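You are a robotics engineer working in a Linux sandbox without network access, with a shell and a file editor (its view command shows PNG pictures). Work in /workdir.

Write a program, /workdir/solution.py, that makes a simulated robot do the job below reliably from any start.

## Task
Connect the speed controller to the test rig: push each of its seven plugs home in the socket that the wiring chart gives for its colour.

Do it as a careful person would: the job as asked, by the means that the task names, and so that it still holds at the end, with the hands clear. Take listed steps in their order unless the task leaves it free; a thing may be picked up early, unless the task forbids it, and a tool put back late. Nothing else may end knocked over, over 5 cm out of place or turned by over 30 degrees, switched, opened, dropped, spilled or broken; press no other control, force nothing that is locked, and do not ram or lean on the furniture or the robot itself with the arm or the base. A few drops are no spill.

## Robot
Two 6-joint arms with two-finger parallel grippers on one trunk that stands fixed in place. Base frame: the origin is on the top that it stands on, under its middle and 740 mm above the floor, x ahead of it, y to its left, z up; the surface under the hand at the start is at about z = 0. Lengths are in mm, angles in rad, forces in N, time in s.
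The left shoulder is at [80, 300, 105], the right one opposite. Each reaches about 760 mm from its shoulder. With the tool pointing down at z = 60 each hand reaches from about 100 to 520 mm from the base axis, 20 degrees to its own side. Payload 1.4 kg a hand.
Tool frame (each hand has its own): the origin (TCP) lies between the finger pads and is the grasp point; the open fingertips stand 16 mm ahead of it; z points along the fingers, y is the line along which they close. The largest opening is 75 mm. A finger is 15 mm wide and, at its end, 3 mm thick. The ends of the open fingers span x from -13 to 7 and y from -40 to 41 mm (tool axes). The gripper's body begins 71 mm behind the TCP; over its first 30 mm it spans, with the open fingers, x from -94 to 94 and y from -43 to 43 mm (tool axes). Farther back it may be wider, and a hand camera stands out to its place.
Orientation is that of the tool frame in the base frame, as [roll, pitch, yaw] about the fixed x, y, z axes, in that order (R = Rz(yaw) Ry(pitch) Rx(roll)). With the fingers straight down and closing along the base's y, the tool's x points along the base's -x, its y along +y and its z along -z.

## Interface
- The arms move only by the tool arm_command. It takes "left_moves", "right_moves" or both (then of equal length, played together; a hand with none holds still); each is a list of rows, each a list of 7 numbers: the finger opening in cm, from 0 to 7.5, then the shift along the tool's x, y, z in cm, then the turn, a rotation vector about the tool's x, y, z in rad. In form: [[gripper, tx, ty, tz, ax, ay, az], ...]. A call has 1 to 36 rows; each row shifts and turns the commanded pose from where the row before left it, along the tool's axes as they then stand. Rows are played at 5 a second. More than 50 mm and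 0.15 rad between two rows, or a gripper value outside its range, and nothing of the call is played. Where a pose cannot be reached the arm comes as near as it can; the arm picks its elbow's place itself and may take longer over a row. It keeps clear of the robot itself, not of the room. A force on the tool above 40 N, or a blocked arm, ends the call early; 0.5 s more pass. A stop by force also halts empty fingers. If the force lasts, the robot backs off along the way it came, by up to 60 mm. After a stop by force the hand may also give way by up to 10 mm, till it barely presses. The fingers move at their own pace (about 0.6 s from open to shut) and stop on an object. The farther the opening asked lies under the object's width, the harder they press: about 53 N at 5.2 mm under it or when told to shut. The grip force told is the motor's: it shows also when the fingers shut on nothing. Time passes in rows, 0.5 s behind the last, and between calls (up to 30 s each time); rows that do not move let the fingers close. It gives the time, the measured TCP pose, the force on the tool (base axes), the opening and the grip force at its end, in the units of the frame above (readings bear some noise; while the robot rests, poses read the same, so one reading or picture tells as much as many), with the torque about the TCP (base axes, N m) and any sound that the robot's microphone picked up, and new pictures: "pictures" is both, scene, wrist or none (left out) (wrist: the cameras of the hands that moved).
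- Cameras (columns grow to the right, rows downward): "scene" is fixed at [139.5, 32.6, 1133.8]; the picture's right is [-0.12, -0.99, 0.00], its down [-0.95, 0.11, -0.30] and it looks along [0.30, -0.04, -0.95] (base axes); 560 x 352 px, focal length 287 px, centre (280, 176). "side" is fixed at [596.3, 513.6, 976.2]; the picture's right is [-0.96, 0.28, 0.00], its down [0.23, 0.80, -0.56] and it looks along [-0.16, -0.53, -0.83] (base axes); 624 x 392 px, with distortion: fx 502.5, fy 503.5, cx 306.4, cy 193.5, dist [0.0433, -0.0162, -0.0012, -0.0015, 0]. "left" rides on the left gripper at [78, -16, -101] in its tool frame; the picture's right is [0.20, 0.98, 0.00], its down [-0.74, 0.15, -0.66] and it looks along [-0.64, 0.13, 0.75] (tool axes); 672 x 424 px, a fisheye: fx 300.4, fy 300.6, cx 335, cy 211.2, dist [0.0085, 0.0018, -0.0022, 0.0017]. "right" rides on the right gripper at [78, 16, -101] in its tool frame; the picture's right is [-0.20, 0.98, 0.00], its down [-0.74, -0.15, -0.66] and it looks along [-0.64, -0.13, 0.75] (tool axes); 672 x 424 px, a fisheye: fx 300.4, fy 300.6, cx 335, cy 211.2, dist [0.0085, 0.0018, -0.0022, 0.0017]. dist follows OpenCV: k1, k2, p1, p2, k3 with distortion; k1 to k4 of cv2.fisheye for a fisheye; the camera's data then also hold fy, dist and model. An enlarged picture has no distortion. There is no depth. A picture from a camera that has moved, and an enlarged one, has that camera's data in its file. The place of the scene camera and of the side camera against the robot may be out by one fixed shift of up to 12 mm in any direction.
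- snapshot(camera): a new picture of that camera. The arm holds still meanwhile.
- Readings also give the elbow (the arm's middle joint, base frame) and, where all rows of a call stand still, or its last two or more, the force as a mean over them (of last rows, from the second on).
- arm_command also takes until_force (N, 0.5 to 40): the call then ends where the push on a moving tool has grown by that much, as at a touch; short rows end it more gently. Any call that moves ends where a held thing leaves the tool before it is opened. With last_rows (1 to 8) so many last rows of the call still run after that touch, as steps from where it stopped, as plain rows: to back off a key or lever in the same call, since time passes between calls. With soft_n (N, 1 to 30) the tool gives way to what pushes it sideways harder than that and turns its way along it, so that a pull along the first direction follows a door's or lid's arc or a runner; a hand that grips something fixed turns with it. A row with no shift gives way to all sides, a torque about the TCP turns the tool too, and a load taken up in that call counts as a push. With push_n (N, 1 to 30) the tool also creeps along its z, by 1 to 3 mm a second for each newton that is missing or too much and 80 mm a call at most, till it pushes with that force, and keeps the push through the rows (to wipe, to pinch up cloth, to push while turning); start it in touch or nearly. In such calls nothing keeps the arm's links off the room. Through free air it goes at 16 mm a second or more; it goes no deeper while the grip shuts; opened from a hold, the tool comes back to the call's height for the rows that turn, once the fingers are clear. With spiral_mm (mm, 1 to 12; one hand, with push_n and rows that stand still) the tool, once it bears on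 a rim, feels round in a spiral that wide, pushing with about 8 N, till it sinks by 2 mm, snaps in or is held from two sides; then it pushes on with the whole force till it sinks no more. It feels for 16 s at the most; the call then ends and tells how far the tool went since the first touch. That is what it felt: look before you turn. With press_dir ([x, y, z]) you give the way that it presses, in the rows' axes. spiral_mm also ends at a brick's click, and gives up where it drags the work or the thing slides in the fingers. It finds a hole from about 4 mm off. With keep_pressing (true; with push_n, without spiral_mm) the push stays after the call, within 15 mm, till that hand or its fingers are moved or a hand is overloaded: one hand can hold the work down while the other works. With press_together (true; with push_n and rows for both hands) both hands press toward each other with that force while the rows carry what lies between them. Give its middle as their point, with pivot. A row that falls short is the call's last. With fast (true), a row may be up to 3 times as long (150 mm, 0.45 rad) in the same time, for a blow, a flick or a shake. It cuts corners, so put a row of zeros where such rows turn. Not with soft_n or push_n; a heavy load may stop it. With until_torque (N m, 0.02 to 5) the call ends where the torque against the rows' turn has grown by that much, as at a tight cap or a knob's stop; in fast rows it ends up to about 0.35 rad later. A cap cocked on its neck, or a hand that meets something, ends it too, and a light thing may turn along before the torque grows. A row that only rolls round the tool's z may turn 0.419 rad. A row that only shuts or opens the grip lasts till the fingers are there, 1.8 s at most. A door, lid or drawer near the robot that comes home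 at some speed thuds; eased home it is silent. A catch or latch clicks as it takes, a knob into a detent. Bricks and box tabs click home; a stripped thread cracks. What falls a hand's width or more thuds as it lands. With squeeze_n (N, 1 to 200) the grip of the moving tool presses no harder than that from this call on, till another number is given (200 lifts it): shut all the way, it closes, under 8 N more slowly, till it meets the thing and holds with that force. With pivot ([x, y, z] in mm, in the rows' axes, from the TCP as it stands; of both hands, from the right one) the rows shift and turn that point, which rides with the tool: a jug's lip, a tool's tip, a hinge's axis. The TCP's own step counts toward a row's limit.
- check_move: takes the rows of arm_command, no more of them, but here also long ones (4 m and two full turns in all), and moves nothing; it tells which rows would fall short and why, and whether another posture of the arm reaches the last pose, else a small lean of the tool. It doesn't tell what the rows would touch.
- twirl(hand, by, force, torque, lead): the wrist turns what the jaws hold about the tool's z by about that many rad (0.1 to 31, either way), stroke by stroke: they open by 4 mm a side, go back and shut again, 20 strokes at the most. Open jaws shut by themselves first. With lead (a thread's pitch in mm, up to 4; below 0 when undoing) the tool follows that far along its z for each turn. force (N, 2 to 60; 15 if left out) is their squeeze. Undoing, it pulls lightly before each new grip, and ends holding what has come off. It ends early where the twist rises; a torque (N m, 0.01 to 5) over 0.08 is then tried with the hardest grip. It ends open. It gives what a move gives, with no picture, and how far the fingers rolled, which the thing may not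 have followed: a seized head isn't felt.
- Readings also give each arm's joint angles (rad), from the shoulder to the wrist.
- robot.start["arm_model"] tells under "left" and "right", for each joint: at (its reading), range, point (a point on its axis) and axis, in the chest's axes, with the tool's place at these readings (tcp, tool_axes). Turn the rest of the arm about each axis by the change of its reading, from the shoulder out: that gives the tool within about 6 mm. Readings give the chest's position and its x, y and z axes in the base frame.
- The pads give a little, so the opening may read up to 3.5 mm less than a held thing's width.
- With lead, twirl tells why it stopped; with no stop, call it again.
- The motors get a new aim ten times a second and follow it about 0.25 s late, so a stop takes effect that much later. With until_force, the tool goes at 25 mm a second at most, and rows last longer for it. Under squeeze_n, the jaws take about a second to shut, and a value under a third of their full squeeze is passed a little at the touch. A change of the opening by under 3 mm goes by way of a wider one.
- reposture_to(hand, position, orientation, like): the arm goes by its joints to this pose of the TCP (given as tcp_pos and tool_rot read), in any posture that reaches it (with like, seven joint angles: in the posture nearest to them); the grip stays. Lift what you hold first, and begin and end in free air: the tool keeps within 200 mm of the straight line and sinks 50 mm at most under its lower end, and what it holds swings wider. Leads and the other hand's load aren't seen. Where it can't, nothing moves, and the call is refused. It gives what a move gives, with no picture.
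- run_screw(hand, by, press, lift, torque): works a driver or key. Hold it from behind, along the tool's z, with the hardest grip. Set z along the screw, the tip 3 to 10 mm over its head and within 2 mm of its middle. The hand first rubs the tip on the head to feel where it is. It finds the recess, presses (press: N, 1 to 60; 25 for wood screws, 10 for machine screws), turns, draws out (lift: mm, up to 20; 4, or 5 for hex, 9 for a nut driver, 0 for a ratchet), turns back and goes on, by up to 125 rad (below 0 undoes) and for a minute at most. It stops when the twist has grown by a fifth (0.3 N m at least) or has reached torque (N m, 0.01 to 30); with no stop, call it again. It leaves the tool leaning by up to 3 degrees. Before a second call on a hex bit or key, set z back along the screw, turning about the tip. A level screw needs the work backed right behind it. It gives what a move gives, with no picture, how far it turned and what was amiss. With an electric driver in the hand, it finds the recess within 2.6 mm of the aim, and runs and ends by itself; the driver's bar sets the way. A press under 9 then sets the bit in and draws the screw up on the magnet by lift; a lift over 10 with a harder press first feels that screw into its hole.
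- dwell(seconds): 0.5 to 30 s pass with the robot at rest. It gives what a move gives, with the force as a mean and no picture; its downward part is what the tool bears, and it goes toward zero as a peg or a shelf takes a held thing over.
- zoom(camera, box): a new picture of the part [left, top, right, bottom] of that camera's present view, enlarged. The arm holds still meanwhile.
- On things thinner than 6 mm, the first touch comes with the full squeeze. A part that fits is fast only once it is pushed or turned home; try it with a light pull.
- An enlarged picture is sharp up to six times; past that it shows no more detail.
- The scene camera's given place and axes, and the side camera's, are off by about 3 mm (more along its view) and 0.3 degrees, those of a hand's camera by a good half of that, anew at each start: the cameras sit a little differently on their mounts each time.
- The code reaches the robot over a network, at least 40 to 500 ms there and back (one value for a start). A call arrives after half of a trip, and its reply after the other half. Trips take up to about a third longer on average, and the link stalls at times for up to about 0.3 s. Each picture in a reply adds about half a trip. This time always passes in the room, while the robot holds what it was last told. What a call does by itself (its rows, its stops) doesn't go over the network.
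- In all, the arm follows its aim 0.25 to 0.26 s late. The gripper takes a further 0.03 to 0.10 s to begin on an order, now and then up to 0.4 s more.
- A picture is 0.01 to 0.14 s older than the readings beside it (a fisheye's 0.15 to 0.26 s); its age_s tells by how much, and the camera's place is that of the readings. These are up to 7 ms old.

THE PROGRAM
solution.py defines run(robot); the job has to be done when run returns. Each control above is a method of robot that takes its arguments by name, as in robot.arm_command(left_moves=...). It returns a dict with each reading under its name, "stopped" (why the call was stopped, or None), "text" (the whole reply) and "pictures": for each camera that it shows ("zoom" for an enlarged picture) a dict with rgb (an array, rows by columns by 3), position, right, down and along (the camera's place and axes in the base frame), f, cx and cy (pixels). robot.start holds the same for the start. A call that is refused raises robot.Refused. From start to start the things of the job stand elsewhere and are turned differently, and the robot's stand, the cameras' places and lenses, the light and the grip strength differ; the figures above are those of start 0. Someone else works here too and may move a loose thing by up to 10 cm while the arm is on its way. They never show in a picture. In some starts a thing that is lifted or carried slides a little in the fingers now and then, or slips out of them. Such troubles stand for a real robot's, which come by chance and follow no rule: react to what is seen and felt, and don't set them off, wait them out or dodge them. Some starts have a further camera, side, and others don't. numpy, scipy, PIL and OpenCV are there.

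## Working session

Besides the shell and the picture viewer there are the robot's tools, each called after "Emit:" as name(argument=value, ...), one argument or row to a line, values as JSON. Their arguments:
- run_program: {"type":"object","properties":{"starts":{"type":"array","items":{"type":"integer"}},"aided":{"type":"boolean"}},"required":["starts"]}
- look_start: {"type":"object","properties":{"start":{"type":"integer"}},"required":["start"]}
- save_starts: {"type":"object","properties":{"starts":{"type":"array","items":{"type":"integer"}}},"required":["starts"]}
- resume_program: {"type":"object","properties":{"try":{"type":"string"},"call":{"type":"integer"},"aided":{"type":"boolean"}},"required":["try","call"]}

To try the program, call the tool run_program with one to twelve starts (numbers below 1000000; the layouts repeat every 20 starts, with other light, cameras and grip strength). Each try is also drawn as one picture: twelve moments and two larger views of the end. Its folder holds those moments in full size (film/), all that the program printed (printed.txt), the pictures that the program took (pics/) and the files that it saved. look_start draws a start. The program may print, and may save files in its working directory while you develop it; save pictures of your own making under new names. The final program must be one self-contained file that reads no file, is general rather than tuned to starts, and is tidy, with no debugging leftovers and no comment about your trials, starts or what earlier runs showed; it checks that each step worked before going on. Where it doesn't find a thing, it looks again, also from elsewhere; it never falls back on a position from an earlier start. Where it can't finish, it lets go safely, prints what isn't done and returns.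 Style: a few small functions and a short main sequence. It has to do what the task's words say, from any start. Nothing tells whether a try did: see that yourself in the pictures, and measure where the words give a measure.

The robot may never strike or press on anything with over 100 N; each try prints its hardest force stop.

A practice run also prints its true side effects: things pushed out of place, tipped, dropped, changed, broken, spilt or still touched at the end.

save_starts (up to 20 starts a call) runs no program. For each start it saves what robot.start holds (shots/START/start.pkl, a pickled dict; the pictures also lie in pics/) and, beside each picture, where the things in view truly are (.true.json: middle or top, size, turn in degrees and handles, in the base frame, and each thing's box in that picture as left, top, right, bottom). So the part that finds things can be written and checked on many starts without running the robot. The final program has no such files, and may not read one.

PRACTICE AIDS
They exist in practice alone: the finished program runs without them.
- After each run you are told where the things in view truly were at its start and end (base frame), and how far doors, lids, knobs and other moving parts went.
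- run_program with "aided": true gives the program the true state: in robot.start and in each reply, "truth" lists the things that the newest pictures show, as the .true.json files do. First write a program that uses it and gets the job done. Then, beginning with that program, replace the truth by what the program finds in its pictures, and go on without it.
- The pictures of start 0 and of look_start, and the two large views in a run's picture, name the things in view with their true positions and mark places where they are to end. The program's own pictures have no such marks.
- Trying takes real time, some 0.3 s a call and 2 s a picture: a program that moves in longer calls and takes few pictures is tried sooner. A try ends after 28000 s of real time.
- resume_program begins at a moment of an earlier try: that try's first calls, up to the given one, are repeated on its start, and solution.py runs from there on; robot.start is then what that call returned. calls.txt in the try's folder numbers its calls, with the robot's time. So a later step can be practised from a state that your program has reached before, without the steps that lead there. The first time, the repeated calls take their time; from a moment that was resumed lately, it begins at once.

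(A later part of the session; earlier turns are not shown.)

Emit:
run_program(
  starts=[20,21,22,23,24,26,27,28,29,30,31,32],
)

```text
start 20: the program ran to its end; ended at 601 s after 310 calls; force stops 0; side effects: none; picture: runs/012_start20/film.png
truly, at the start (base frame, mm): green loom lead middle [304.0, -110.0, 4.0]; green loom plug middle [338.0, -46.0, 8.0], turned 3.0 degrees; purple loom lead middle [333.0, -127.0, 4.0]; purple loom plug middle [435.0, -69.0, 8.0], turned 1.0 degrees; yellow loom lead middle [260.0, -160.0, 4.0]; yellow loom plug middle [373.0, -212.0, 8.0], turned -86.0 degrees; orange loom lead middle [255.0, -187.0, 4.0]; orange loom plug middle [388.0, -254.0, 8.0], turned -92.0 degrees; blue loom lead middle [311.0, 144.0, 4.0]; blue loom plug middle [342.0, 63.0, 8.0], turned 180.0 degrees; red loom lead middle [298.0, 185.0, 4.0]; red loom plug middle [378.0, 117.0, 8.0], turned -178.0 degrees; white loom lead middle [272.0, 217.0, 4.0]; white loom plug middle [417.0, 267.0, 8.0], turned -87.0 degrees; scrap tray middle [335.0, 480.0, 13.0], turned -93.0 degrees; brass thumb nut middle [285.0, 662.0, 110.0], turned -90.0 degrees
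truly, at the end (base frame, mm): green loom lead middle [360.0, -84.0, 14.0]; green loom plug middle [483.0, -55.0, 38.0], turned -90.0 degrees; purple loom lead middle [329.0, -153.0, 11.0]; purple loom plug middle [483.0, -205.0, 38.0], turned -89.0 degrees; yellow loom lead middle [334.0, -125.0, 15.0]; yellow loom plug middle [483.0, -130.0, 38.0], turned -90.0 degrees; orange loom lead middle [349.0, -15.0, 12.0]; orange loom plug middle [483.0, 95.0, 38.0], turned -90.0 degrees; blue loom lead middle [346.0, 151.0, 12.0]; blue loom plug middle [483.0, 170.0, 38.0], turned -90.0 degrees; red loom lead middle [370.0, 110.0, 17.0]; red loom plug middle [483.0, 20.0, 38.0], turned -90.0 degrees; white loom lead middle [317.0, 206.0, 11.0]; white loom plug middle [483.0, 245.0, 38.0], turned -90.0 degrees; scrap tray middle [335.0, 480.0, 13.0], turned -93.0 degrees; brass thumb nut middle [285.0, 662.0, 110.0], turned -90.0 degrees
not done: set()
cpu 142 s, robot 601 s, calls 310, pictures 88

start 21: the program ran to its end; ended at 448 s after 255 calls; force stops 0; side effects: none; picture: runs/012_start21/film.png
truly, at the start (base frame, mm): green loom lead middle [314.0, -101.0, 4.0]; green loom plug middle [355.0, -23.0, 8.0], turned -6.0 degrees; purple loom lead middle [340.0, -139.0, 4.0]; purple loom plug middle [448.0, -102.0, 8.0], turned -3.0 degrees; yellow loom lead middle [263.0, -156.0, 4.0]; yellow loom plug middle [379.0, -203.0, 8.0], turned -89.0 degrees; orange loom lead middle [244.0, -191.0, 4.0]; orange loom plug middle [365.0, -272.0, 8.0], turned -92.0 degrees; blue loom lead middle [309.0, 155.0, 4.0]; blue loom plug middle [357.0, 89.0, 8.0], turned -178.0 degrees; red loom lead middle [322.0, 177.0, 4.0]; red loom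 plug middle [412.0, 103.0, 8.0], turned 177.0 degrees; white loom lead middle [276.0, 232.0, 4.0]; white loom plug middle [415.0, 321.0, 8.0], turned -97.0 degrees; scrap tray middle [335.0, 480.0, 13.0], turned -93.0 degrees; motor leaflet middle [589.0, 700.0, 133.0], turned -90.0 degrees
truly, at the end (base frame, mm): green loom lead middle [359.0, -83.0, 14.0]; green loom plug middle [483.0, -55.0, 38.0], turned -90.0 degrees; purple loom lead middle [330.0, -156.0, 10.0]; purple loom plug middle [482.0, -205.0, 37.0], turned -89.0 degrees; yellow loom lead middle [333.0, -125.0, 15.0]; yellow loom plug middle [483.0, -130.0, 38.0], turned -90.0 degrees; orange loom lead middle [347.0, -14.0, 13.0]; orange loom plug middle [483.0, 95.0, 38.0], turned -90.0 degrees; blue loom lead middle [347.0, 159.0, 15.0]; blue loom plug middle [483.0, 170.0, 38.0], turned -90.0 degrees; red loom lead middle [350.0, 109.0, 10.0]; red loom plug middle [483.0, 20.0, 38.0], turned -90.0 degrees; white loom lead middle [314.0, 205.0, 10.0]; white loom plug middle [483.0, 245.0, 38.0], turned -90.0 degrees; scrap tray middle [335.0, 480.0, 13.0], turned -93.0 degrees
not done: set()
cpu 71 s, robot 448 s, calls 255, pictures 70

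start 22: the program ran to its end; ended at 2304 s after 1028 calls; force stops 0; side effects: none; picture: runs/012_start22/film.png
truly, at the start (base frame, mm): green loom lead middle [326.0, -43.0, 4.0]; green loom plug middle [371.0, 41.0, 8.0], turned -3.0 degrees; purple loom lead middle [337.0, -98.0, 4.0]; purple loom plug middle [441.0, -76.0, 8.0], turned 0.0 degrees; yellow loom lead middle [297.0, -112.0, 4.0]; yellow loom plug middle [429.0, -180.0, 8.0], turned -85.0 degrees; orange loom lead middle [281.0, -142.0, 4.0]; orange loom plug middle [426.0, -225.0, 8.0], turned -85.0 degrees; blue loom lead middle [308.0, 205.0, 4.0]; blue loom plug middle [355.0, 140.0, 8.0], turned -179.0 degrees; red loom lead middle [317.0, 240.0, 4.0]; red loom plug middle [409.0, 184.0, 8.0], turned -180.0 degrees; white loom lead middle [276.0, 268.0, 4.0]; white loom plug middle [423.0, 311.0, 8.0], turned -98.0 degrees; scrap tray middle [335.0, 530.0, 13.0], turned -93.0 degrees; brass thumb nut middle [285.0, 712.0, 110.0], turned -90.0 degrees
truly, at the end (base frame, mm): green loom lead middle [358.0, -33.0, 14.0]; green loom plug middle [483.0, -5.0, 38.0], turned -90.0 degrees; purple loom lead middle [333.0, -107.0, 11.0]; purple loom plug middle [483.0, -155.0, 38.0], turned -90.0 degrees; yellow loom lead middle [296.0, -112.0, 4.0]; yellow loom plug middle [428.0, -180.0, 8.0], turned -86.0 degrees; orange loom lead middle [348.0, 35.0, 12.0]; orange loom plug middle [483.0, 145.0, 38.0], turned -90.0 degrees; blue loom lead middle [347.0, 209.0, 15.0]; blue loom plug middle [483.0, 220.0, 38.0], turned -90.0 degrees; red loom lead middle [351.0, 159.0, 10.0]; red loom plug middle [483.0, 70.0, 37.0], turned -90.0 degrees; white loom lead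 middle [314.0, 255.0, 11.0]; white loom plug middle [483.0, 295.0, 38.0], turned -89.0 degrees; scrap tray middle [335.0, 530.0, 13.0], turned -93.0 degrees; brass thumb nut middle [285.0, 712.0, 110.0], turned -90.0 degrees
orange: the hand cannot get at it
orange: the hand cannot get at it
orange: the hand cannot get at it
orange: the hand cannot get at it
orange: the hand cannot get at it
not done: {'yellow'}
cpu 598 s, robot 2304 s, calls 1028, pictures 331

start 23: the program ran to its end; ended at 581 s after 312 calls; force stops 0; side effects: none; picture: runs/012_start23/film.png
truly, at the start (base frame, mm): green loom lead middle [327.0, -95.0, 4.0]; green loom plug middle [369.0, -14.0, 8.0], turned 3.0 degrees; purple loom lead middle [317.0, -140.0, 4.0]; purple loom plug middle [402.0, -91.0, 8.0], turned 1.0 degrees; yellow loom lead middle [281.0, -161.0, 4.0]; yellow loom plug middle [407.0, -218.0, 8.0], turned -84.0 degrees; orange loom lead middle [269.0, -196.0, 4.0]; orange loom plug middle [404.0, -299.0, 8.0], turned -93.0 degrees; blue loom lead middle [313.0, 136.0, 4.0]; blue loom plug middle [346.0, 48.0, 8.0], turned -172.0 degrees; red loom lead middle [313.0, 183.0, 4.0]; red loom plug middle [405.0, 115.0, 8.0], turned -174.0 degrees; white loom lead middle [278.0, 231.0, 4.0]; white loom plug middle [421.0, 322.0, 8.0], turned -88.0 degrees; scrap tray middle [335.0, 480.0, 13.0], turned -93.0 degrees; brass thumb nut middle [285.0, 662.0, 110.0], turned -90.0 degrees
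truly, at the end (base frame, mm): green loom lead middle [359.0, -83.0, 14.0]; green loom plug middle [483.0, -55.0, 38.0], turned -90.0 degrees; purple loom lead middle [334.0, -145.0, 11.0]; purple loom plug middle [483.0, -205.0, 38.0], turned -89.0 degrees; yellow loom lead middle [341.0, -125.0, 14.0]; yellow loom plug middle [483.0, -130.0, 38.0], turned -90.0 degrees; orange loom lead middle [349.0, -16.0, 15.0]; orange loom plug middle [483.0, 95.0, 38.0], turned -89.0 degrees; blue loom lead middle [348.0, 150.0, 11.0]; blue loom plug middle [483.0, 170.0, 38.0], turned -90.0 degrees; red loom lead middle [371.0, 109.0, 15.0]; red loom plug middle [483.0, 20.0, 38.0], turned -90.0 degrees; white loom lead middle [314.0, 205.0, 11.0]; white loom plug middle [483.0, 245.0, 38.0], turned -90.0 degrees; scrap tray middle [335.0, 480.0, 13.0], turned -93.0 degrees; brass thumb nut middle [285.0, 662.0, 110.0], turned -90.0 degrees
not done: set()
cpu 79 s, robot 581 s, calls 312, pictures 82

start 24: the program ran to its end; ended at 526 s after 305 calls; force stops 0; side effects: none; picture: runs/012_start24/film.png
truly, at the start (base frame, mm): green loom lead middle [329.0, -86.0, 4.0]; green loom plug middle [372.0, 4.0, 8.0], turned -4.0 degrees; purple loom lead middle [314.0, -150.0, 4.0]; purple loom plug middle [399.0, -119.0, 8.0], turned 5.0 degrees; yellow loom lead middle [288.0, -157.0, 4.0]; yellow loom plug middle [420.0, -215.0, 8.0], turned -96.0 degrees; orange loom lead middle [256.0, -189.0, 4.0]; orange loom plug middle [387.0, -257.0, 8.0], turned -88.0 degrees; blue loom lead middle [308.0, 161.0, 4.0]; blue loom plug middle [364.0, 106.0, 8.0], turned -177.0 degrees; red loom lead middle [332.0, 179.0, 4.0]; red loom plug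 middle [433.0, 114.0, 8.0], turned 176.0 degrees; white loom lead middle [274.0, 221.0, 4.0]; white loom plug middle [419.0, 280.0, 8.0], turned -91.0 degrees; scrap tray middle [335.0, 480.0, 13.0], turned -93.0 degrees; brass thumb nut middle [285.0, 662.0, 110.0], turned -90.0 degrees
truly, at the end (base frame, mm): green loom lead middle [358.0, -82.0, 14.0]; green loom plug middle [483.0, -55.0, 38.0], turned -90.0 degrees; purple loom lead middle [331.0, -156.0, 10.0]; purple loom plug middle [483.0, -205.0, 38.0], turned -89.0 degrees; yellow loom lead middle [339.0, -121.0, 12.0]; yellow loom plug middle [483.0, -130.0, 38.0], turned -90.0 degrees; orange loom lead middle [348.0, -15.0, 14.0]; orange loom plug middle [483.0, 95.0, 38.0], turned -90.0 degrees; blue loom lead middle [348.0, 159.0, 15.0]; blue loom plug middle [483.0, 170.0, 38.0], turned -90.0 degrees; red loom lead middle [349.0, 108.0, 9.0]; red loom plug middle [483.0, 20.0, 38.0], turned -90.0 degrees; white loom lead middle [316.0, 205.0, 11.0]; white loom plug middle [483.0, 245.0, 38.0], turned -90.0 degrees; scrap tray middle [335.0, 480.0, 13.0], turned -93.0 degrees; brass thumb nut middle [285.0, 662.0, 110.0], turned -90.0 degrees
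not done: set()
cpu 80 s, robot 526 s, calls 305, pictures 85

start 26: the program ran to its end; ended at 396 s after 242 calls; force stops 0; side effects: none; picture: runs/012_start26/film.png
truly, at the start (base frame, mm): green loom lead middle [319.0, -137.0, 4.0]; green loom plug middle [346.0, -47.0, 8.0], turned -3.0 degrees; purple loom lead middle [344.0, -174.0, 4.0]; purple loom plug middle [443.0, -112.0, 8.0], turned 3.0 degrees; yellow loom lead middle [282.0, -207.0, 4.0]; yellow loom plug middle [410.0, -261.0, 8.0], turned -94.0 degrees; orange loom lead middle [258.0, -239.0, 4.0]; orange loom plug middle [391.0, -315.0, 8.0], turned -94.0 degrees; blue loom lead middle [312.0, 98.0, 4.0]; blue loom plug middle [351.0, 23.0, 8.0], turned -180.0 degrees; red loom lead middle [336.0, 132.0, 4.0]; red loom plug middle [453.0, 75.0, 8.0], turned -174.0 degrees; white loom lead middle [262.0, 178.0, 4.0]; white loom plug middle [398.0, 263.0, 8.0], turned -85.0 degrees; scrap tray middle [335.0, 430.0, 13.0], turned -93.0 degrees; brass thumb nut middle [285.0, 612.0, 110.0], turned -90.0 degrees
truly, at the end (base frame, mm): green loom lead middle [357.0, -133.0, 14.0]; green loom plug middle [483.0, -105.0, 38.0], turned -90.0 degrees; purple loom lead middle [345.0, -195.0, 9.0]; purple loom plug middle [483.0, -255.0, 38.0], turned -90.0 degrees; yellow loom lead middle [338.0, -175.0, 13.0]; yellow loom plug middle [483.0, -180.0, 38.0], turned -89.0 degrees; orange loom lead middle [349.0, -64.0, 13.0]; orange loom plug middle [483.0, 45.0, 38.0], turned -90.0 degrees; blue loom lead middle [348.0, 101.0, 11.0]; blue loom plug middle [483.0, 120.0, 38.0], turned -90.0 degrees; red loom lead middle [372.0, 58.0, 16.0]; red loom plug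 middle [483.0, -30.0, 38.0], turned -90.0 degrees; white loom lead middle [316.0, 155.0, 11.0]; white loom plug middle [483.0, 195.0, 38.0], turned -90.0 degrees; scrap tray middle [335.0, 430.0, 13.0], turned -93.0 degrees; brass thumb nut middle [285.0, 612.0, 110.0], turned -90.0 degrees
not done: set()
cpu 58 s, robot 396 s, calls 242, pictures 69

start 27: the program ran to its end; ended at 32 s after 24 calls; force stops 0; side effects: none; picture: runs/012_start27/film.png
truly, at the start (base frame, mm): green loom lead middle [332.0, -34.0, 4.0]; green loom plug middle [362.0, 58.0, 8.0], turned 8.0 degrees; purple loom lead middle [350.0, -84.0, 4.0]; purple loom plug middle [453.0, -42.0, 8.0], turned 5.0 degrees; yellow loom lead middle [304.0, -104.0, 4.0]; yellow loom plug middle [444.0, -150.0, 8.0], turned -84.0 degrees; orange loom lead middle [246.0, -138.0, 4.0]; orange loom plug middle [369.0, -199.0, 8.0], turned -83.0 degrees; blue loom lead middle [305.0, 196.0, 4.0]; blue loom plug middle [329.0, 119.0, 8.0], turned 175.0 degrees; red loom lead middle [309.0, 240.0, 4.0]; red loom plug middle [391.0, 182.0, 8.0], turned 176.0 degrees; white loom lead middle [278.0, 271.0, 4.0]; white loom plug middle [427.0, 328.0, 8.0], turned -93.0 degrees; scrap tray middle [335.0, 530.0, 13.0], turned -93.0 degrees; brass thumb nut middle [285.0, 712.0, 110.0], turned -90.0 degrees
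truly, at the end (base frame, mm): green loom lead middle [332.0, -34.0, 4.0]; green loom plug middle [362.0, 58.0, 8.0], turned 8.0 degrees; purple loom lead middle [350.0, -84.0, 4.0]; purple loom plug middle [453.0, -42.0, 8.0], turned 5.0 degrees; yellow loom lead middle [304.0, -104.0, 4.0]; yellow loom plug middle [444.0, -150.0, 8.0], turned -84.0 degrees; orange loom lead middle [246.0, -138.0, 4.0]; orange loom plug middle [369.0, -199.0, 8.0], turned -83.0 degrees; blue loom lead middle [305.0, 196.0, 4.0]; blue loom plug middle [329.0, 119.0, 8.0], turned 175.0 degrees; red loom lead middle [309.0, 240.0, 4.0]; red loom plug middle [391.0, 182.0, 8.0], turned 176.0 degrees; white loom lead middle [278.0, 271.0, 4.0]; white loom plug middle [427.0, 328.0, 8.0], turned -93.0 degrees; scrap tray middle [335.0, 530.0, 13.0], turned -93.0 degrees; brass thumb nut middle [285.0, 712.0, 110.0], turned -90.0 degrees
Traceback (most recent call last):
  File "solution.py", line 1151, in run
    try: _run(spy)
         ~~~~^^^^^
  File "solution.py", line 1104, in run
    find_rig(arm)
    ~~~~~~~~^^^^^
  File "solution.py", line 869, in find_rig
    raise Setback("the rig was not found")
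<run_path>.Setback: the rig was not found

cpu 6 s, robot 31 s, calls 24, pictures 11

start 28: the program ran to its end; ended at 36 s after 24 calls; force stops 0; side effects: none; picture: runs/012_start28/film.png
truly, at the start (base frame, mm): green loom lead middle [307.0, -53.0, 4.0]; green loom plug middle [341.0, 23.0, 8.0], turned -3.0 degrees; purple loom lead middle [328.0, -74.0, 4.0]; purple loom plug middle [416.0, -1.0, 8.0], turned -1.0 degrees; yellow loom lead middle [303.0, -102.0, 4.0]; yellow loom plug middle [442.0, -140.0, 8.0], turned -83.0 degrees; orange loom lead middle [259.0, -144.0, 4.0]; orange loom plug middle [390.0, -226.0, 8.0], turned -84.0 degrees; blue loom lead middle [325.0, 194.0, 4.0]; blue loom plug middle [367.0, 116.0, 8.0], turned 173.0 degrees; red loom lead middle [303.0, 253.0, 4.0]; red loom plug middle [390.0, 219.0, 8.0], turned 179.0 degrees; white loom lead middle [272.0, 274.0, 4.0]; white loom plug middle [416.0, 338.0, 8.0], turned -92.0 degrees; scrap tray middle [335.0, 530.0, 13.0], turned -93.0 degrees; brass thumb nut middle [285.0, 712.0, 110.0], turned -90.0 degrees
truly, at the end (base frame, mm): green loom lead middle [307.0, -53.0, 4.0]; green loom plug middle [341.0, 23.0, 8.0], turned -3.0 degrees; purple loom lead middle [328.0, -74.0, 4.0]; purple loom plug middle [416.0, -1.0, 8.0], turned -1.0 degrees; yellow loom lead middle [303.0, -102.0, 4.0]; yellow loom plug middle [442.0, -140.0, 8.0], turned -83.0 degrees; orange loom lead middle [259.0, -144.0, 4.0]; orange loom plug middle [390.0, -226.0, 8.0], turned -84.0 degrees; blue loom lead middle [325.0, 194.0, 4.0]; blue loom plug middle [367.0, 116.0, 8.0], turned 173.0 degrees; red loom lead middle [303.0, 253.0, 4.0]; red loom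 plug middle [390.0, 219.0, 8.0], turned 179.0 degrees; white loom lead middle [272.0, 274.0, 4.0]; white loom plug middle [416.0, 338.0, 8.0], turned -92.0 degrees; scrap tray middle [335.0, 530.0, 13.0], turned -93.0 degrees; brass thumb nut middle [285.0, 712.0, 110.0], turned -90.0 degrees
Traceback (most recent call last):
  File "solution.py", line 1151, in run
    try: _run(spy)
         ~~~~^^^^^
  File "solution.py", line 1104, in run
    find_rig(arm)
    ~~~~~~~~^^^^^
  File "solution.py", line 869, in find_rig
    raise Setback("the rig was not found")
<run_path>.Setback: the rig was not found

cpu 6 s, robot 36 s, calls 24, pictures 11

start 29: the program ran to its end; ended at 508 s after 254 calls; force stops 0; side effects: none; picture: runs/012_start29/film.png
truly, at the start (base frame, mm): green loom lead middle [283.0, -93.0, 4.0]; green loom plug middle [329.0, -11.0, 8.0], turned 4.0 degrees; purple loom lead middle [273.0, -140.0, 4.0]; purple loom plug middle [362.0, -94.0, 8.0], turned 5.0 degrees; yellow loom lead middle [245.0, -148.0, 5.0]; yellow loom plug middle [381.0, -179.0, 8.0], turned -92.0 degrees; orange loom lead middle [198.0, -194.0, 4.0]; orange loom plug middle [321.0, -288.0, 8.0], turned -94.0 degrees; blue loom lead middle [244.0, 154.0, 4.0]; blue loom plug middle [278.0, 87.0, 8.0], turned -173.0 degrees; red loom lead middle [283.0, 183.0, 4.0]; red loom plug middle [406.0, 135.0, 8.0], turned -175.0 degrees; white loom lead middle [226.0, 232.0, 4.0]; white loom plug middle [367.0, 319.0, 8.0], turned -96.0 degrees; scrap tray middle [285.0, 480.0, 13.0], turned -93.0 degrees; brass thumb nut middle [235.0, 662.0, 110.0], turned -90.0 degrees
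truly, at the end (base frame, mm): green loom lead middle [309.0, -83.0, 15.0]; green loom plug middle [433.0, -55.0, 38.0], turned -90.0 degrees; purple loom lead middle [281.0, -156.0, 11.0]; purple loom plug middle [433.0, -205.0, 38.0], turned -90.0 degrees; yellow loom lead middle [282.0, -124.0, 15.0]; yellow loom plug middle [433.0, -130.0, 38.0], turned -90.0 degrees; orange loom lead middle [298.0, -14.0, 11.0]; orange loom plug middle [433.0, 95.0, 38.0], turned -90.0 degrees; blue loom lead middle [296.0, 151.0, 12.0]; blue loom plug middle [433.0, 170.0, 38.0], turned -89.0 degrees; red loom lead middle [317.0, 110.0, 16.0]; red loom plug middle [433.0, 20.0, 38.0], turned -91.0 degrees; white loom lead middle [264.0, 204.0, 11.0]; white loom plug middle [433.0, 245.0, 38.0], turned -89.0 degrees; scrap tray middle [285.0, 480.0, 13.0], turned -93.0 degrees; brass thumb nut middle [235.0, 662.0, 110.0], turned -90.0 degrees
not done: set()
cpu 64 s, robot 508 s, calls 254, pictures 72

start 30: the program ran to its end; ended at 502 s after 274 calls; force stops 0; side effects: none; picture: runs/012_start30/film.png
truly, at the start (base frame, mm): green loom lead middle [329.0, -83.0, 4.0]; green loom plug middle [359.0, 9.0, 8.0], turned 4.0 degrees; purple loom lead middle [328.0, -142.0, 4.0]; purple loom plug middle [433.0, -105.0, 8.0], turned -6.0 degrees; yellow loom lead middle [279.0, -157.0, 4.0]; yellow loom plug middle [405.0, -214.0, 8.0], turned -97.0 degrees; orange loom lead middle [263.0, -192.0, 4.0]; orange loom plug middle [399.0, -274.0, 8.0], turned -88.0 degrees; blue loom lead middle [317.0, 149.0, 4.0]; blue loom plug middle [369.0, 76.0, 8.0], turned -176.0 degrees; red loom lead middle [306.0, 199.0, 4.0]; red loom plug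 middle [391.0, 157.0, 8.0], turned 177.0 degrees; white loom lead middle [260.0, 233.0, 4.0]; white loom plug middle [390.0, 321.0, 8.0], turned -97.0 degrees; scrap tray middle [335.0, 480.0, 13.0], turned -93.0 degrees; brass thumb nut middle [285.0, 662.0, 110.0], turned -90.0 degrees
truly, at the end (base frame, mm): green loom lead middle [358.0, -82.0, 14.0]; green loom plug middle [483.0, -55.0, 38.0], turned -90.0 degrees; purple loom lead middle [329.0, -155.0, 11.0]; purple loom plug middle [483.0, -205.0, 38.0], turned -90.0 degrees; yellow loom lead middle [332.0, -124.0, 16.0]; yellow loom plug middle [483.0, -130.0, 38.0], turned -91.0 degrees; orange loom lead middle [348.0, -15.0, 12.0]; orange loom plug middle [483.0, 95.0, 38.0], turned -90.0 degrees; blue loom lead middle [346.0, 158.0, 15.0]; blue loom plug middle [483.0, 170.0, 38.0], turned -90.0 degrees; red loom lead middle [351.0, 110.0, 10.0]; red loom plug middle [483.0, 20.0, 38.0], turned -91.0 degrees; white loom lead middle [314.0, 205.0, 11.0]; white loom plug middle [483.0, 245.0, 38.0], turned -90.0 degrees; scrap tray middle [335.0, 480.0, 13.0], turned -93.0 degrees; brass thumb nut middle [285.0, 662.0, 110.0], turned -90.0 degrees
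not done: set()
cpu 90 s, robot 502 s, calls 274, pictures 79

start 31: the program ran to its end; ended at 479 s after 283 calls; force stops 0; side effects: none; picture: runs/012_start31/film.png
truly, at the start (base frame, mm): green loom lead middle [321.0, -101.0, 4.0]; green loom plug middle [370.0, -25.0, 8.0], turned -4.0 degrees; purple loom lead middle [305.0, -149.0, 4.0]; purple loom plug middle [379.0, -113.0, 8.0], turned 8.0 degrees; yellow loom lead middle [262.0, -162.0, 4.0]; yellow loom plug middle [374.0, -223.0, 8.0], turned -92.0 degrees; orange loom lead middle [291.0, -193.0, 6.0]; orange loom plug middle [437.0, -297.0, 8.0], turned -94.0 degrees; blue loom lead middle [317.0, 135.0, 4.0]; blue loom plug middle [345.0, 45.0, 8.0], turned -179.0 degrees; red loom lead middle [342.0, 178.0, 4.0]; red loom plug middle [450.0, 116.0, 8.0], turned 177.0 degrees; white loom lead middle [290.0, 218.0, 4.0]; white loom plug middle [446.0, 267.0, 8.0], turned -97.0 degrees; scrap tray middle [335.0, 480.0, 13.0], turned -93.0 degrees; brass thumb nut middle [285.0, 662.0, 110.0], turned -90.0 degrees
truly, at the end (base frame, mm): green loom lead middle [359.0, -83.0, 15.0]; green loom plug middle [483.0, -55.0, 38.0], turned -90.0 degrees; purple loom lead middle [330.0, -154.0, 10.0]; purple loom plug middle [483.0, -205.0, 38.0], turned -90.0 degrees; yellow loom lead middle [304.0, -160.0, 8.0]; yellow loom plug middle [412.0, -228.0, 8.0], turned -91.0 degrees; orange loom lead middle [351.0, -16.0, 14.0]; orange loom plug middle [483.0, 95.0, 38.0], turned -89.0 degrees; blue loom lead middle [346.0, 158.0, 15.0]; blue loom plug middle [483.0, 170.0, 38.0], turned -90.0 degrees; red loom lead middle [351.0, 109.0, 9.0]; red loom plug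 middle [483.0, 20.0, 38.0], turned -91.0 degrees; white loom lead middle [314.0, 205.0, 11.0]; white loom plug middle [483.0, 245.0, 38.0], turned -90.0 degrees; scrap tray middle [335.0, 480.0, 13.0], turned -93.0 degrees; brass thumb nut middle [285.0, 662.0, 110.0], turned -90.0 degrees
not done: set()
cpu 64 s, robot 479 s, calls 283, pictures 74

start 32: the program ran to its end; ended at 459 s after 244 calls; force stops 0; side effects: none; picture: runs/012_start32/film.png
truly, at the start (base frame, mm): green loom lead middle [301.0, -110.0, 4.0]; green loom plug middle [335.0, -45.0, 8.0], turned 3.0 degrees; purple loom lead middle [309.0, -143.0, 4.0]; purple loom plug middle [391.0, -97.0, 8.0], turned -1.0 degrees; yellow loom lead middle [296.0, -153.0, 4.0]; yellow loom plug middle [435.0, -202.0, 8.0], turned -91.0 degrees; orange loom lead middle [241.0, -190.0, 4.0]; orange loom plug middle [360.0, -263.0, 8.0], turned -83.0 degrees; blue loom lead middle [306.0, 136.0, 4.0]; blue loom plug middle [327.0, 48.0, 8.0], turned -176.0 degrees; red loom lead middle [297.0, 192.0, 4.0]; red loom plug middle [380.0, 137.0, 8.0], turned -179.0 degrees; white loom lead middle [272.0, 214.0, 4.0]; white loom plug middle [416.0, 254.0, 8.0], turned -88.0 degrees; scrap tray middle [335.0, 480.0, 13.0], turned -93.0 degrees; brass thumb nut middle [285.0, 662.0, 110.0], turned -90.0 degrees
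truly, at the end (base frame, mm): green loom lead middle [360.0, -83.0, 14.0]; green loom plug middle [483.0, -55.0, 38.0], turned -90.0 degrees; purple loom lead middle [332.0, -146.0, 11.0]; purple loom plug middle [483.0, -205.0, 38.0], turned -90.0 degrees; yellow loom lead middle [350.0, -124.0, 18.0]; yellow loom plug middle [482.0, -131.0, 38.0], turned -87.0 degrees; orange loom lead middle [351.0, -17.0, 18.0]; orange loom plug middle [483.0, 95.0, 38.0], turned -90.0 degrees; blue loom lead middle [347.0, 150.0, 11.0]; blue loom plug middle [483.0, 170.0, 38.0], turned -90.0 degrees; red loom lead middle [371.0, 109.0, 15.0]; red loom plug middle [483.0, 20.0, 38.0], turned -90.0 degrees; white loom lead middle [317.0, 206.0, 11.0]; white loom plug middle [483.0, 245.0, 38.0], turned -90.0 degrees; scrap tray middle [335.0, 480.0, 13.0], turned -93.0 degrees; brass thumb nut middle [285.0, 662.0, 110.0], turned -90.0 degrees
not done: set()
cpu 56 s, robot 459 s, calls 244, pictures 66
```

```bash
cd /workdir && ls && wc -l src/*.py && cat src/a_head.py src/b_vision.py
```

```text
__pycache__
build.sh
dv.py
exp1.py
exp2.py
fitgeo.py
fitplug.py
geo.pkl
kin.py
lib.py
mont.py
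obs.pkl
pics
runs
shots
solution.py
src
start0
t1.py
t_cal.py
t_chart.py
t_hand.py
t_home.py
t_lay.py
t_plug.py
t_plug2.py
t_reach.py
t_rig.py
t_white.py
v
vt.py
   98 src/a_head.py
  247 src/b_vision.py
  141 src/c_plugs.py
   65 src/c_read.py
   48 src/collect.py
  190 src/d_arm.py
   96 src/e_plan.py
  282 src/f_steps.py
   36 src/z_dev.py
 1203 total
"""Plug the speed controller's seven leads into the test rig, as the wiring chart says.

Everything is measured with the hand cameras.  Lengths are mm, forces N, poses 4x4 matrices.
Bench frame: origin on the bench under the middle socket, x into the rig, y left, z up.
Plug frame: origin in the middle of the body, x toward the nose, y across its wide side.
"""
import functools
import itertools

import cv2
import numpy as np
from scipy.spatial.transform import Rotation

# The rig: a row of framed sockets in its front face, and a label on top over each.
SOCKET_Y = 75.0 * np.arange(-3, 4)
SOCKET_Z = 38.0
FRAME_HALF, HOLE_HALF = (13.6, 11.15), (7.6, 4.6)
RIG_TOP, RIG_FOOT, RIG_HALF, RIG_DEPTH = 70.0, 1.3, 270.0, 45.0
LABEL_HALF, LABEL_X = 34.15, (4.9, 31.9)
CHART_GUESS = (250, 0, 330)  # on the wall behind the rig

# A plug: body and nose as rounded boxes (middle, half sizes, edge radius).
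BODY = (np.zeros(3), np.array([13.0, 10.5, 8.0]), 1.5)
NOSE = (np.array([18.0, 0.0, 0.0]), np.array([7.0, 7.25, 4.4]), 1.5)
RELIEF = (np.array([-17.0, 0.0, 0.0]), np.array([4.0, 3.5, 3.5]), 0.0)
BODY_FRONT, NOSE_TIP, SLEEVE_RADIUS = 13.0, 25.0, 4.5
HUES = {"red": 0.0, "orange": 20.0, "yellow": 47.0, "green": 133.0, "blue": 222.0, "purple": 271.0}
COLOURS = (*HUES, "white")

# The hand, in the tool frame.  A finger's y counts outward from its pad.
FINGER = np.array([[7, 0, 16], [7, 2, 16], [-5, 0, 16], [-5, 2, 16], [7, 7, -17], [-27, 0, -7],
                   [-27, 6, -7], [7, 15, -35], [7, 23, -52], [7, 23, -68], [7, 0, -68],
                   [-49, 0, -30], [-49, 13, -30], [-90, 0, -50], [-90, 23, -52]], float)
FINGER_END = np.array([[x, y, 0] for x in (0, -12) for y in (-1, 1)]  # from the tip's corner
                      + [[x, y, -9] for x in (0, -20) for y in (-1, 2.2)], float)
PALM = np.array(list(itertools.product((-94, 12), (-43, 43), (-101, -61))), float)
JOINT_STIFFNESS = np.array([80.0, 80.0, 80.0, 10.0, 10.0, 10.0])  # N m / rad
JOINT_SLACK = np.array([3.0, 4.0, 3.0, 4.0, 4.0, 4.0]) * 1e-3  # rad that friction holds back

# Handling.
HOVER, CARRY_Z, TRAVEL_Z = 45.0, 62.0, 125.0
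GAP_HELD = (18.5, 21.0)
LEAD_ROOM = 40.0
SNAG_FORCE, PULL_FORCE, PUSH_FORCES = 10.0, 4.0, (15.0, 18.0, 21.0)


class Setback(Exception):
    """A step did not work out."""


# ---------------------------------------------------------------- poses

def pose(shift=(0, 0, 0), turn=(0, 0, 0)):
    out = np.eye(4)
    out[:3, :3] = Rotation.from_rotvec(np.array(turn, float)).as_matrix()
    out[:3, 3] = shift
    return out


def twist(matrix):
    """The shift and the rotation vector of a pose, as six numbers."""
    return np.r_[matrix[:3, 3], Rotation.from_matrix(matrix[:3, :3]).as_rotvec()]


def inv(matrix):
    return np.linalg.inv(matrix)


def adjoint(matrix):
    """Turns a small motion given in a frame into the same motion given in that frame's parent."""
    turn = matrix[:3, :3]
    return np.block([[turn, np.cross(matrix[:3, 3], turn.T).T], [np.zeros((3, 3)), turn]])


def apply(matrix, points):
    return np.asarray(points, float) @ matrix[:3, :3].T + matrix[:3, 3]


def unit(vectors):
    return vectors / (np.linalg.norm(vectors, axis=-1, keepdims=True) + 1e-12)


def level(position, yaw=0.0):
    """A level frame at a position, turned by yaw degrees."""
    return pose(position, (0, 0, np.radians(yaw)))


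def hand_pose(position, yaw, tilt, roll=0.0):
    """The tool pointing down, then tilted forward by tilt degrees toward the heading yaw."""
    return (level(position, yaw) @ pose(turn=(np.radians(roll), 0, 0))
            @ pose(turn=(0, np.pi - np.radians(tilt), 0)))


def heading(matrix):
    return np.degrees(np.arctan2(matrix[1, 0], matrix[0, 0]))


GRIP = hand_pose((-11, 0, 11.5), 0, 30)  # the tool in the plug frame

# ---------------------------------------------------------------- pictures and model fitting

def hand_parts(gap):
    """Point sets whose convex hulls cover the two fingers and the palm."""
    finger = FINGER + [0, gap / 2, 0]
    return [finger, finger * [1, -1, 1], PALM]


def paint(canvas, pixels, value):
    """Fill the convex hull of some points of a picture."""
    cv2.fillConvexPoly(canvas, cv2.convexHull((8 * pixels).astype(np.int32)), value, shift=3)


class View:
    """An enlarged picture of a hand camera.  Its methods take poses in the camera's frame."""

    def __init__(self, picture, camera, mount, gap):
        self.camera = camera
        self.plugs = []  # dev
        self.rgb = cv2.GaussianBlur(np.asarray(picture["rgb"], np.float32), (0, 0), 0.7)
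        self.grey = self.rgb.mean(axis=2)
        self.f = picture["f"]
        self.centre = np.array([picture["cx"], picture["cy"]]) - 0.5
        self.size = np.array(self.grey.shape[::-1])
        self.hand = np.zeros(self.grey.shape, np.float32)
        for part in hand_parts(gap):
            paint(self.hand, self.pixels(apply(inv(mount), part)), 1.0)
        margin = 2 * int(self.f / 70) + 1
        self.hand = cv2.dilate(self.hand, np.ones((margin, margin)))

    def pixels(self, points):
        return self.centre + self.f * points[..., :2] / np.maximum(points[..., 2:], 5.0)

    def ray(self, pixel):
        return unit(np.r_[(np.asarray(pixel) - self.centre) / self.f, 1.0])

    def shows(self, points, border=3):
        """Which points lie inside the picture."""
        at = self.pixels(points)
        return (points[:, 2] > 20) & (at > border).all(1) & (at < self.size - border).all(1)

    def sample(self, field, pixels, outside=0.0):
        pixels = pixels.astype(np.float32)
        return cv2.remap(field, pixels[..., 0], pixels[..., 1], cv2.INTER_LINEAR,
                         borderValue=(outside,) * 3)

    def flatten(self, field, plane, width, height, scale):
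        """A square-on picture of a patch round a plane's origin: its x right, its y down."""
        x, y = np.meshgrid(np.arange(-width / 2, width / 2, 1 / scale),
                           np.arange(-height / 2, height / 2, 1 / scale))
        return self.sample(field, self.pixels(apply(plane, np.dstack([x, y, 0 * x]))))

    def at_height(self, seen, height):
        """The pose slid along the line of sight to this height over the bench."""
        sight = seen[:3, 3]
        return pose(sight * (height - self.camera[2, 3]) / (self.camera[2, :3] @ sight) - sight) @ seen

    def bench_grey(self):
        """How light the bench in front of the rig is."""
        bench = self.flatten(self.grey * (1 - self.hand), inv(self.camera) @ pose((-110, 0, 0)), 190, 800, 0.2)
        return np.percentile(bench[bench > 0] if bench.any() else self.grey, 60)


def match(view, field, guesses, patches, slack, px_per_mm=1.5):
    """Slide each guess across the picture by up to slack; return the best contrast and its pose.

    patches(pose) gives (corners, weight) in the thing's frame, in the order in which they cover
    each other: where the field should be high or low.
    """
    best = (-np.inf, guesses[0])
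    distance = guesses[0][2, 3]
    scale = min(1.0, px_per_mm * distance / view.f)
    pad = int(slack * view.f / distance * scale) + 1
    small = cv2.resize(field, None, fx=scale, fy=scale, interpolation=cv2.INTER_AREA)
    padded = cv2.copyMakeBorder(small, pad, pad, pad, pad, cv2.BORDER_REPLICATE)
    for guess in guesses:
        points, weights = zip(*patches(guess))
        placed = apply(guess, points)
        at = (view.pixels(placed) + 0.5) * scale - 0.5
        low = np.maximum(at.min((0, 1)), 0).astype(int)
        high = np.minimum(at.max((0, 1)) + 1, small.shape[::-1]).astype(int)
        template = np.zeros(np.maximum(high - low, 1)[::-1], np.float32)
        for corners, depths, weight in zip(at - low, placed[..., 2], weights):
            if depths.min() > 5:
                paint(template, corners, weight)
        lit, unlit = np.maximum(template, 0), np.maximum(-template, 0)
        if (high - low).min() < 4 or not lit.any() or not unlit.any():
            continue
        window = padded[low[1]:high[1] + 2 * pad, low[0]:high[0] + 2 * pad]
        scores = cv2.matchTemplate(window, lit / lit.sum() - unlit / unlit.sum(), cv2.TM_CCORR)
        _, score, _, place = cv2.minMaxLoc(scores)
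        if score > best[0]:
            shift = (np.array(place) - pad) / scale * distance / view.f
            best = (score, pose((*shift, 0)) @ guess)
    return best


def find_edges(view, field, at, normals, reach, contrast):
    """Along each normal, how far off the field falls most steeply, and whether it clearly does.

    In a field of colours the first clear change counts, whichever way it goes.
    """
    steps = np.arange(-np.ceil(reach) - 2, np.ceil(reach) + 2.1, 0.5)
    profile = view.sample(field, at[:, None] + steps[:, None] * normals[:, None])
    fall, steps = profile[:, :-4] - profile[:, 4:], steps[2:-2]
    if fall.ndim == 3:
        fall = np.linalg.norm(fall, axis=2)
        first = (fall > np.maximum(contrast, 0.25 * fall.max(1, keepdims=True))).argmax(1)
        fall *= steps < steps[first, None] + 6
    fall = np.maximum(fall, 0)
    peak = (fall * np.exp(-0.5 * (steps / (1.5 * reach)) ** 2)).argmax(1)
    top = fall[np.arange(len(at)), peak]
    crest = np.maximum(fall - 0.6 * top[:, None], 0) * (np.abs(steps - steps[peak, None]) <= 2.5)
    return (crest * steps).sum(1) / (crest.sum(1) + 1e-9), top > contrast


def fit_edges(view, field, guess, outline, hidden, spread, reaches, contrast):
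    """Refine a pose until the thing's outline lies on falling edges of the field.

    outline(pose) gives points with their tangents and outward directions, spread the guess's
    uncertainty in the thing's frame, reaches the search widths in mm, coarse to fine.
    Returns the pose, the share of the outline that was found, and the information matrix.
    """
    found, share, prior = guess, 0.0, np.diag(1 / np.square(spread))
    information = np.zeros((6, 6))
    for reach in reaches:
        local, tangents, outward = outline(found)
        points, turn = apply(found, local), found[:3, :3]
        keep = view.shows(points) & (view.sample(hidden, view.pixels(points)[None])[0] == 0)
        if keep.sum() < 12:
            return guess, 0.0, information
        local, points, tangents, outward = local[keep], points[keep], tangents[keep], outward[keep]
        at = view.pixels(points)
        normals = unit((view.pixels(points + 0.1 * tangents @ turn.T) - at)[:, ::-1] * [1, -1])
        outside = view.pixels(points + 0.1 * outward @ turn.T) - at
        normals *= np.sign((outside * normals).sum(1, keepdims=True))
        reach_px = max(2.0, reach * view.f / np.median(points[:, 2]))
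        offsets, clear = find_edges(view, field, at, normals, reach_px, contrast)
        depth = points[:, 2:]
        by_shift = view.f / depth * np.c_[normals, -(normals * points[:, :2] / depth).sum(1)] @ turn
        jacobian = np.c_[by_shift, np.cross(local, by_shift)]
        drift, step = twist(inv(guess) @ found), np.zeros(6)
        for width in reach_px * np.array([1.0, 0.5, 0.3, 0.2, 0.2]):
            weights = clear / (1 + ((offsets - jacobian @ step) / width) ** 2) ** 2
            weights /= (0.6 + width) ** 2 * 2
            information = jacobian.T @ (weights[:, None] * jacobian)
            step = np.linalg.solve(information + prior, jacobian.T @ (weights * offsets) - prior @ drift)
        share = np.mean(clear & (np.abs(offsets - jacobian @ step) < 0.4 * reach_px))
        found = found @ pose(step[:3], step[3:])
    return found, share, information


# ---------------------------------------------------------------- the rig

def rectangle(middle, first, second):
    """Corners, in order, of a rectangle with the given half sides."""
    return np.array(middle, float) + np.array([[-1, -1], [1, -1], [1, 1], [-1, 1]]) @ [first, second]


def rig_model(taken):
    """The rig's light and dark patches and its light-to-dark edges, without taken sockets."""
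    patches, edges = [], []

    def border(corners, sign, count):
        for start, end in zip(corners, np.roll(corners, -1, 0)):
            outward = sign * unit((start + end) / 2 - corners.mean(0))
            edges.extend((start + t * (end - start), unit(end - start), outward)
                         for t in np.linspace(0.15, 0.85, count))

    for index, y in enumerate(SOCKET_Y):
        label = rectangle((np.mean(LABEL_X), y, RIG_TOP), (np.ptp(LABEL_X) / 2, 0, 0), (0, LABEL_HALF, 0))
        patches += [(rectangle((0, y, 30), (0, 37.5, 0), (0, 0, 24)), -0.25), (label, 0.3)]
        border(label, 1, 8)
        edges += [((0, y + dy, RIG_FOOT), (0, 1, 0), (0, 0, 1)) for dy in np.linspace(-33, 33, 10)]
        if index not in taken:
            for (wide, high), sign in ((FRAME_HALF, 1), (HOLE_HALF, -1)):
                corners = rectangle((0, y, SOCKET_Z), (0, wide, 0), (0, 0, high))
                patches.append((corners, 1.0 * sign))
                border(corners, sign, 8 if sign > 0 else 4)
    return patches, np.array(edges, float).transpose(1, 0, 2)


def fit_rig(view, guess, taken=(), slack=25.0, hidden=None):
    """The bench frame as a camera sees it, the share of the rig found, and the information."""
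    patches, (points, tangents, outward) = rig_model(taken)
    hidden = view.hand if hidden is None else np.maximum(view.hand, hidden)
    sockets = apply(guess, [(0, y, SOCKET_Z) for y in SOCKET_Y])
    middle = view.ray(view.size / 2)
    pivot = pose((0, SOCKET_Y[np.argmax(unit(sockets) @ middle)], SOCKET_Z))
    points = points - pivot[:3, 3]
    found = guess @ pivot
    if slack:
        dark, light = np.percentile(view.grey[hidden == 0], (10, 99))
        field = np.clip(2.5 * (view.grey - dark) / (light - dark) - 1, -1, 1) * (1 - hidden)
        guesses = [found @ pose(found[2, :3] * dz, found[2, :3] * np.radians(turn))
                   for dz in (0, -10, 10) for turn in (0, -2, 2, -4, 4)]
        patches = [(corners - pivot[:3, 3], weight) for corners, weight in patches]
        found = match(view, field.astype(np.float32), guesses, lambda _: patches, slack, 0.8)[1]

    spread = (10, 10, 10, 0.05, 0.05, 0.05) if slack else (4, 4, 4, 0.012, 0.012, 0.012)
    found, share, information = fit_edges(view, view.grey, found, lambda _: (points, tangents, outward),
                                          hidden, spread, (5, 4, 3, 2, 1.2, 0.8, 0.8), 10.0)
    carry = adjoint(inv(pivot))
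    return found @ inv(pivot), share, carry.T @ information @ carry


def socket_rings(view):
    """Rays to all light rings with a dark hole of a socket's proportions."""
    rays = []
    for limit in np.linspace(0.35, 0.7, 4) * np.percentile(view.grey, 99):
        contours, tree = cv2.findContours((view.grey > limit).astype(np.uint8), cv2.RETR_CCOMP,
                                          cv2.CHAIN_APPROX_NONE)
        for contour, (_, _, child, parent) in zip(contours, tree[0] if contours else ()):
            area = cv2.contourArea(contour)
            if parent >= 0 or child < 0 or area < 60 or tree[0][child][0] >= 0:
                continue
            solid = area > 0.88 * cv2.contourArea(cv2.convexHull(contour))
            ray = view.ray(contour[:, 0].mean(0))
            if (solid and 0.1 < cv2.contourArea(contours[child]) / area < 0.5
                    and all(np.linalg.norm(ray - other) > 0.01 for other in rays)):
                rays.append(ray)
    return np.array(rays).reshape(-1, 3)


def search_rig(view, up):
    """Fit the rig with no guess but the way up, from a picture of the whole socket row."""
    rays, tried, fits = socket_rings(view), [], [(None, 0.0, None)]
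    for half, pair, middle in itertools.product((3, 2), itertools.combinations(rays, 2), rays):
        ranges = np.linalg.lstsq(np.transpose(pair), middle, rcond=None)[0]
        if ranges.min() < 0.2:
            continue
        ends = ranges[:, None] * pair
        ends *= np.ptp(SOCKET_Y[:2 * half + 1]) / np.linalg.norm(ends[1] - ends[0])
        left = unit(ends[1] - ends[0])
        left *= np.sign(np.cross(left, up) @ middle)
        ahead = unit(np.cross(left, up))
        row = np.vstack([np.c_[ahead, left, np.cross(ahead, left), ends.mean(0)], (0, 0, 0, 1)])
        for y in SOCKET_Y[half:-half]:
            guess = row @ pose((0, -y, -SOCKET_Z))
            sockets = unit(apply(guess, [(0, y, SOCKET_Z) for y in SOCKET_Y]))
            hits = (np.linalg.norm(sockets[:, None] - rays, axis=2).min(1) < 0.01).sum()
            if hits >= 4 and all(np.linalg.norm(guess[:3, 3] - old) > 30 for old in tried):
                tried.append(guess[:3, 3])
                fits.append(fit_rig(view, guess))
    return max(fits, key=lambda fit: fit[1])
```

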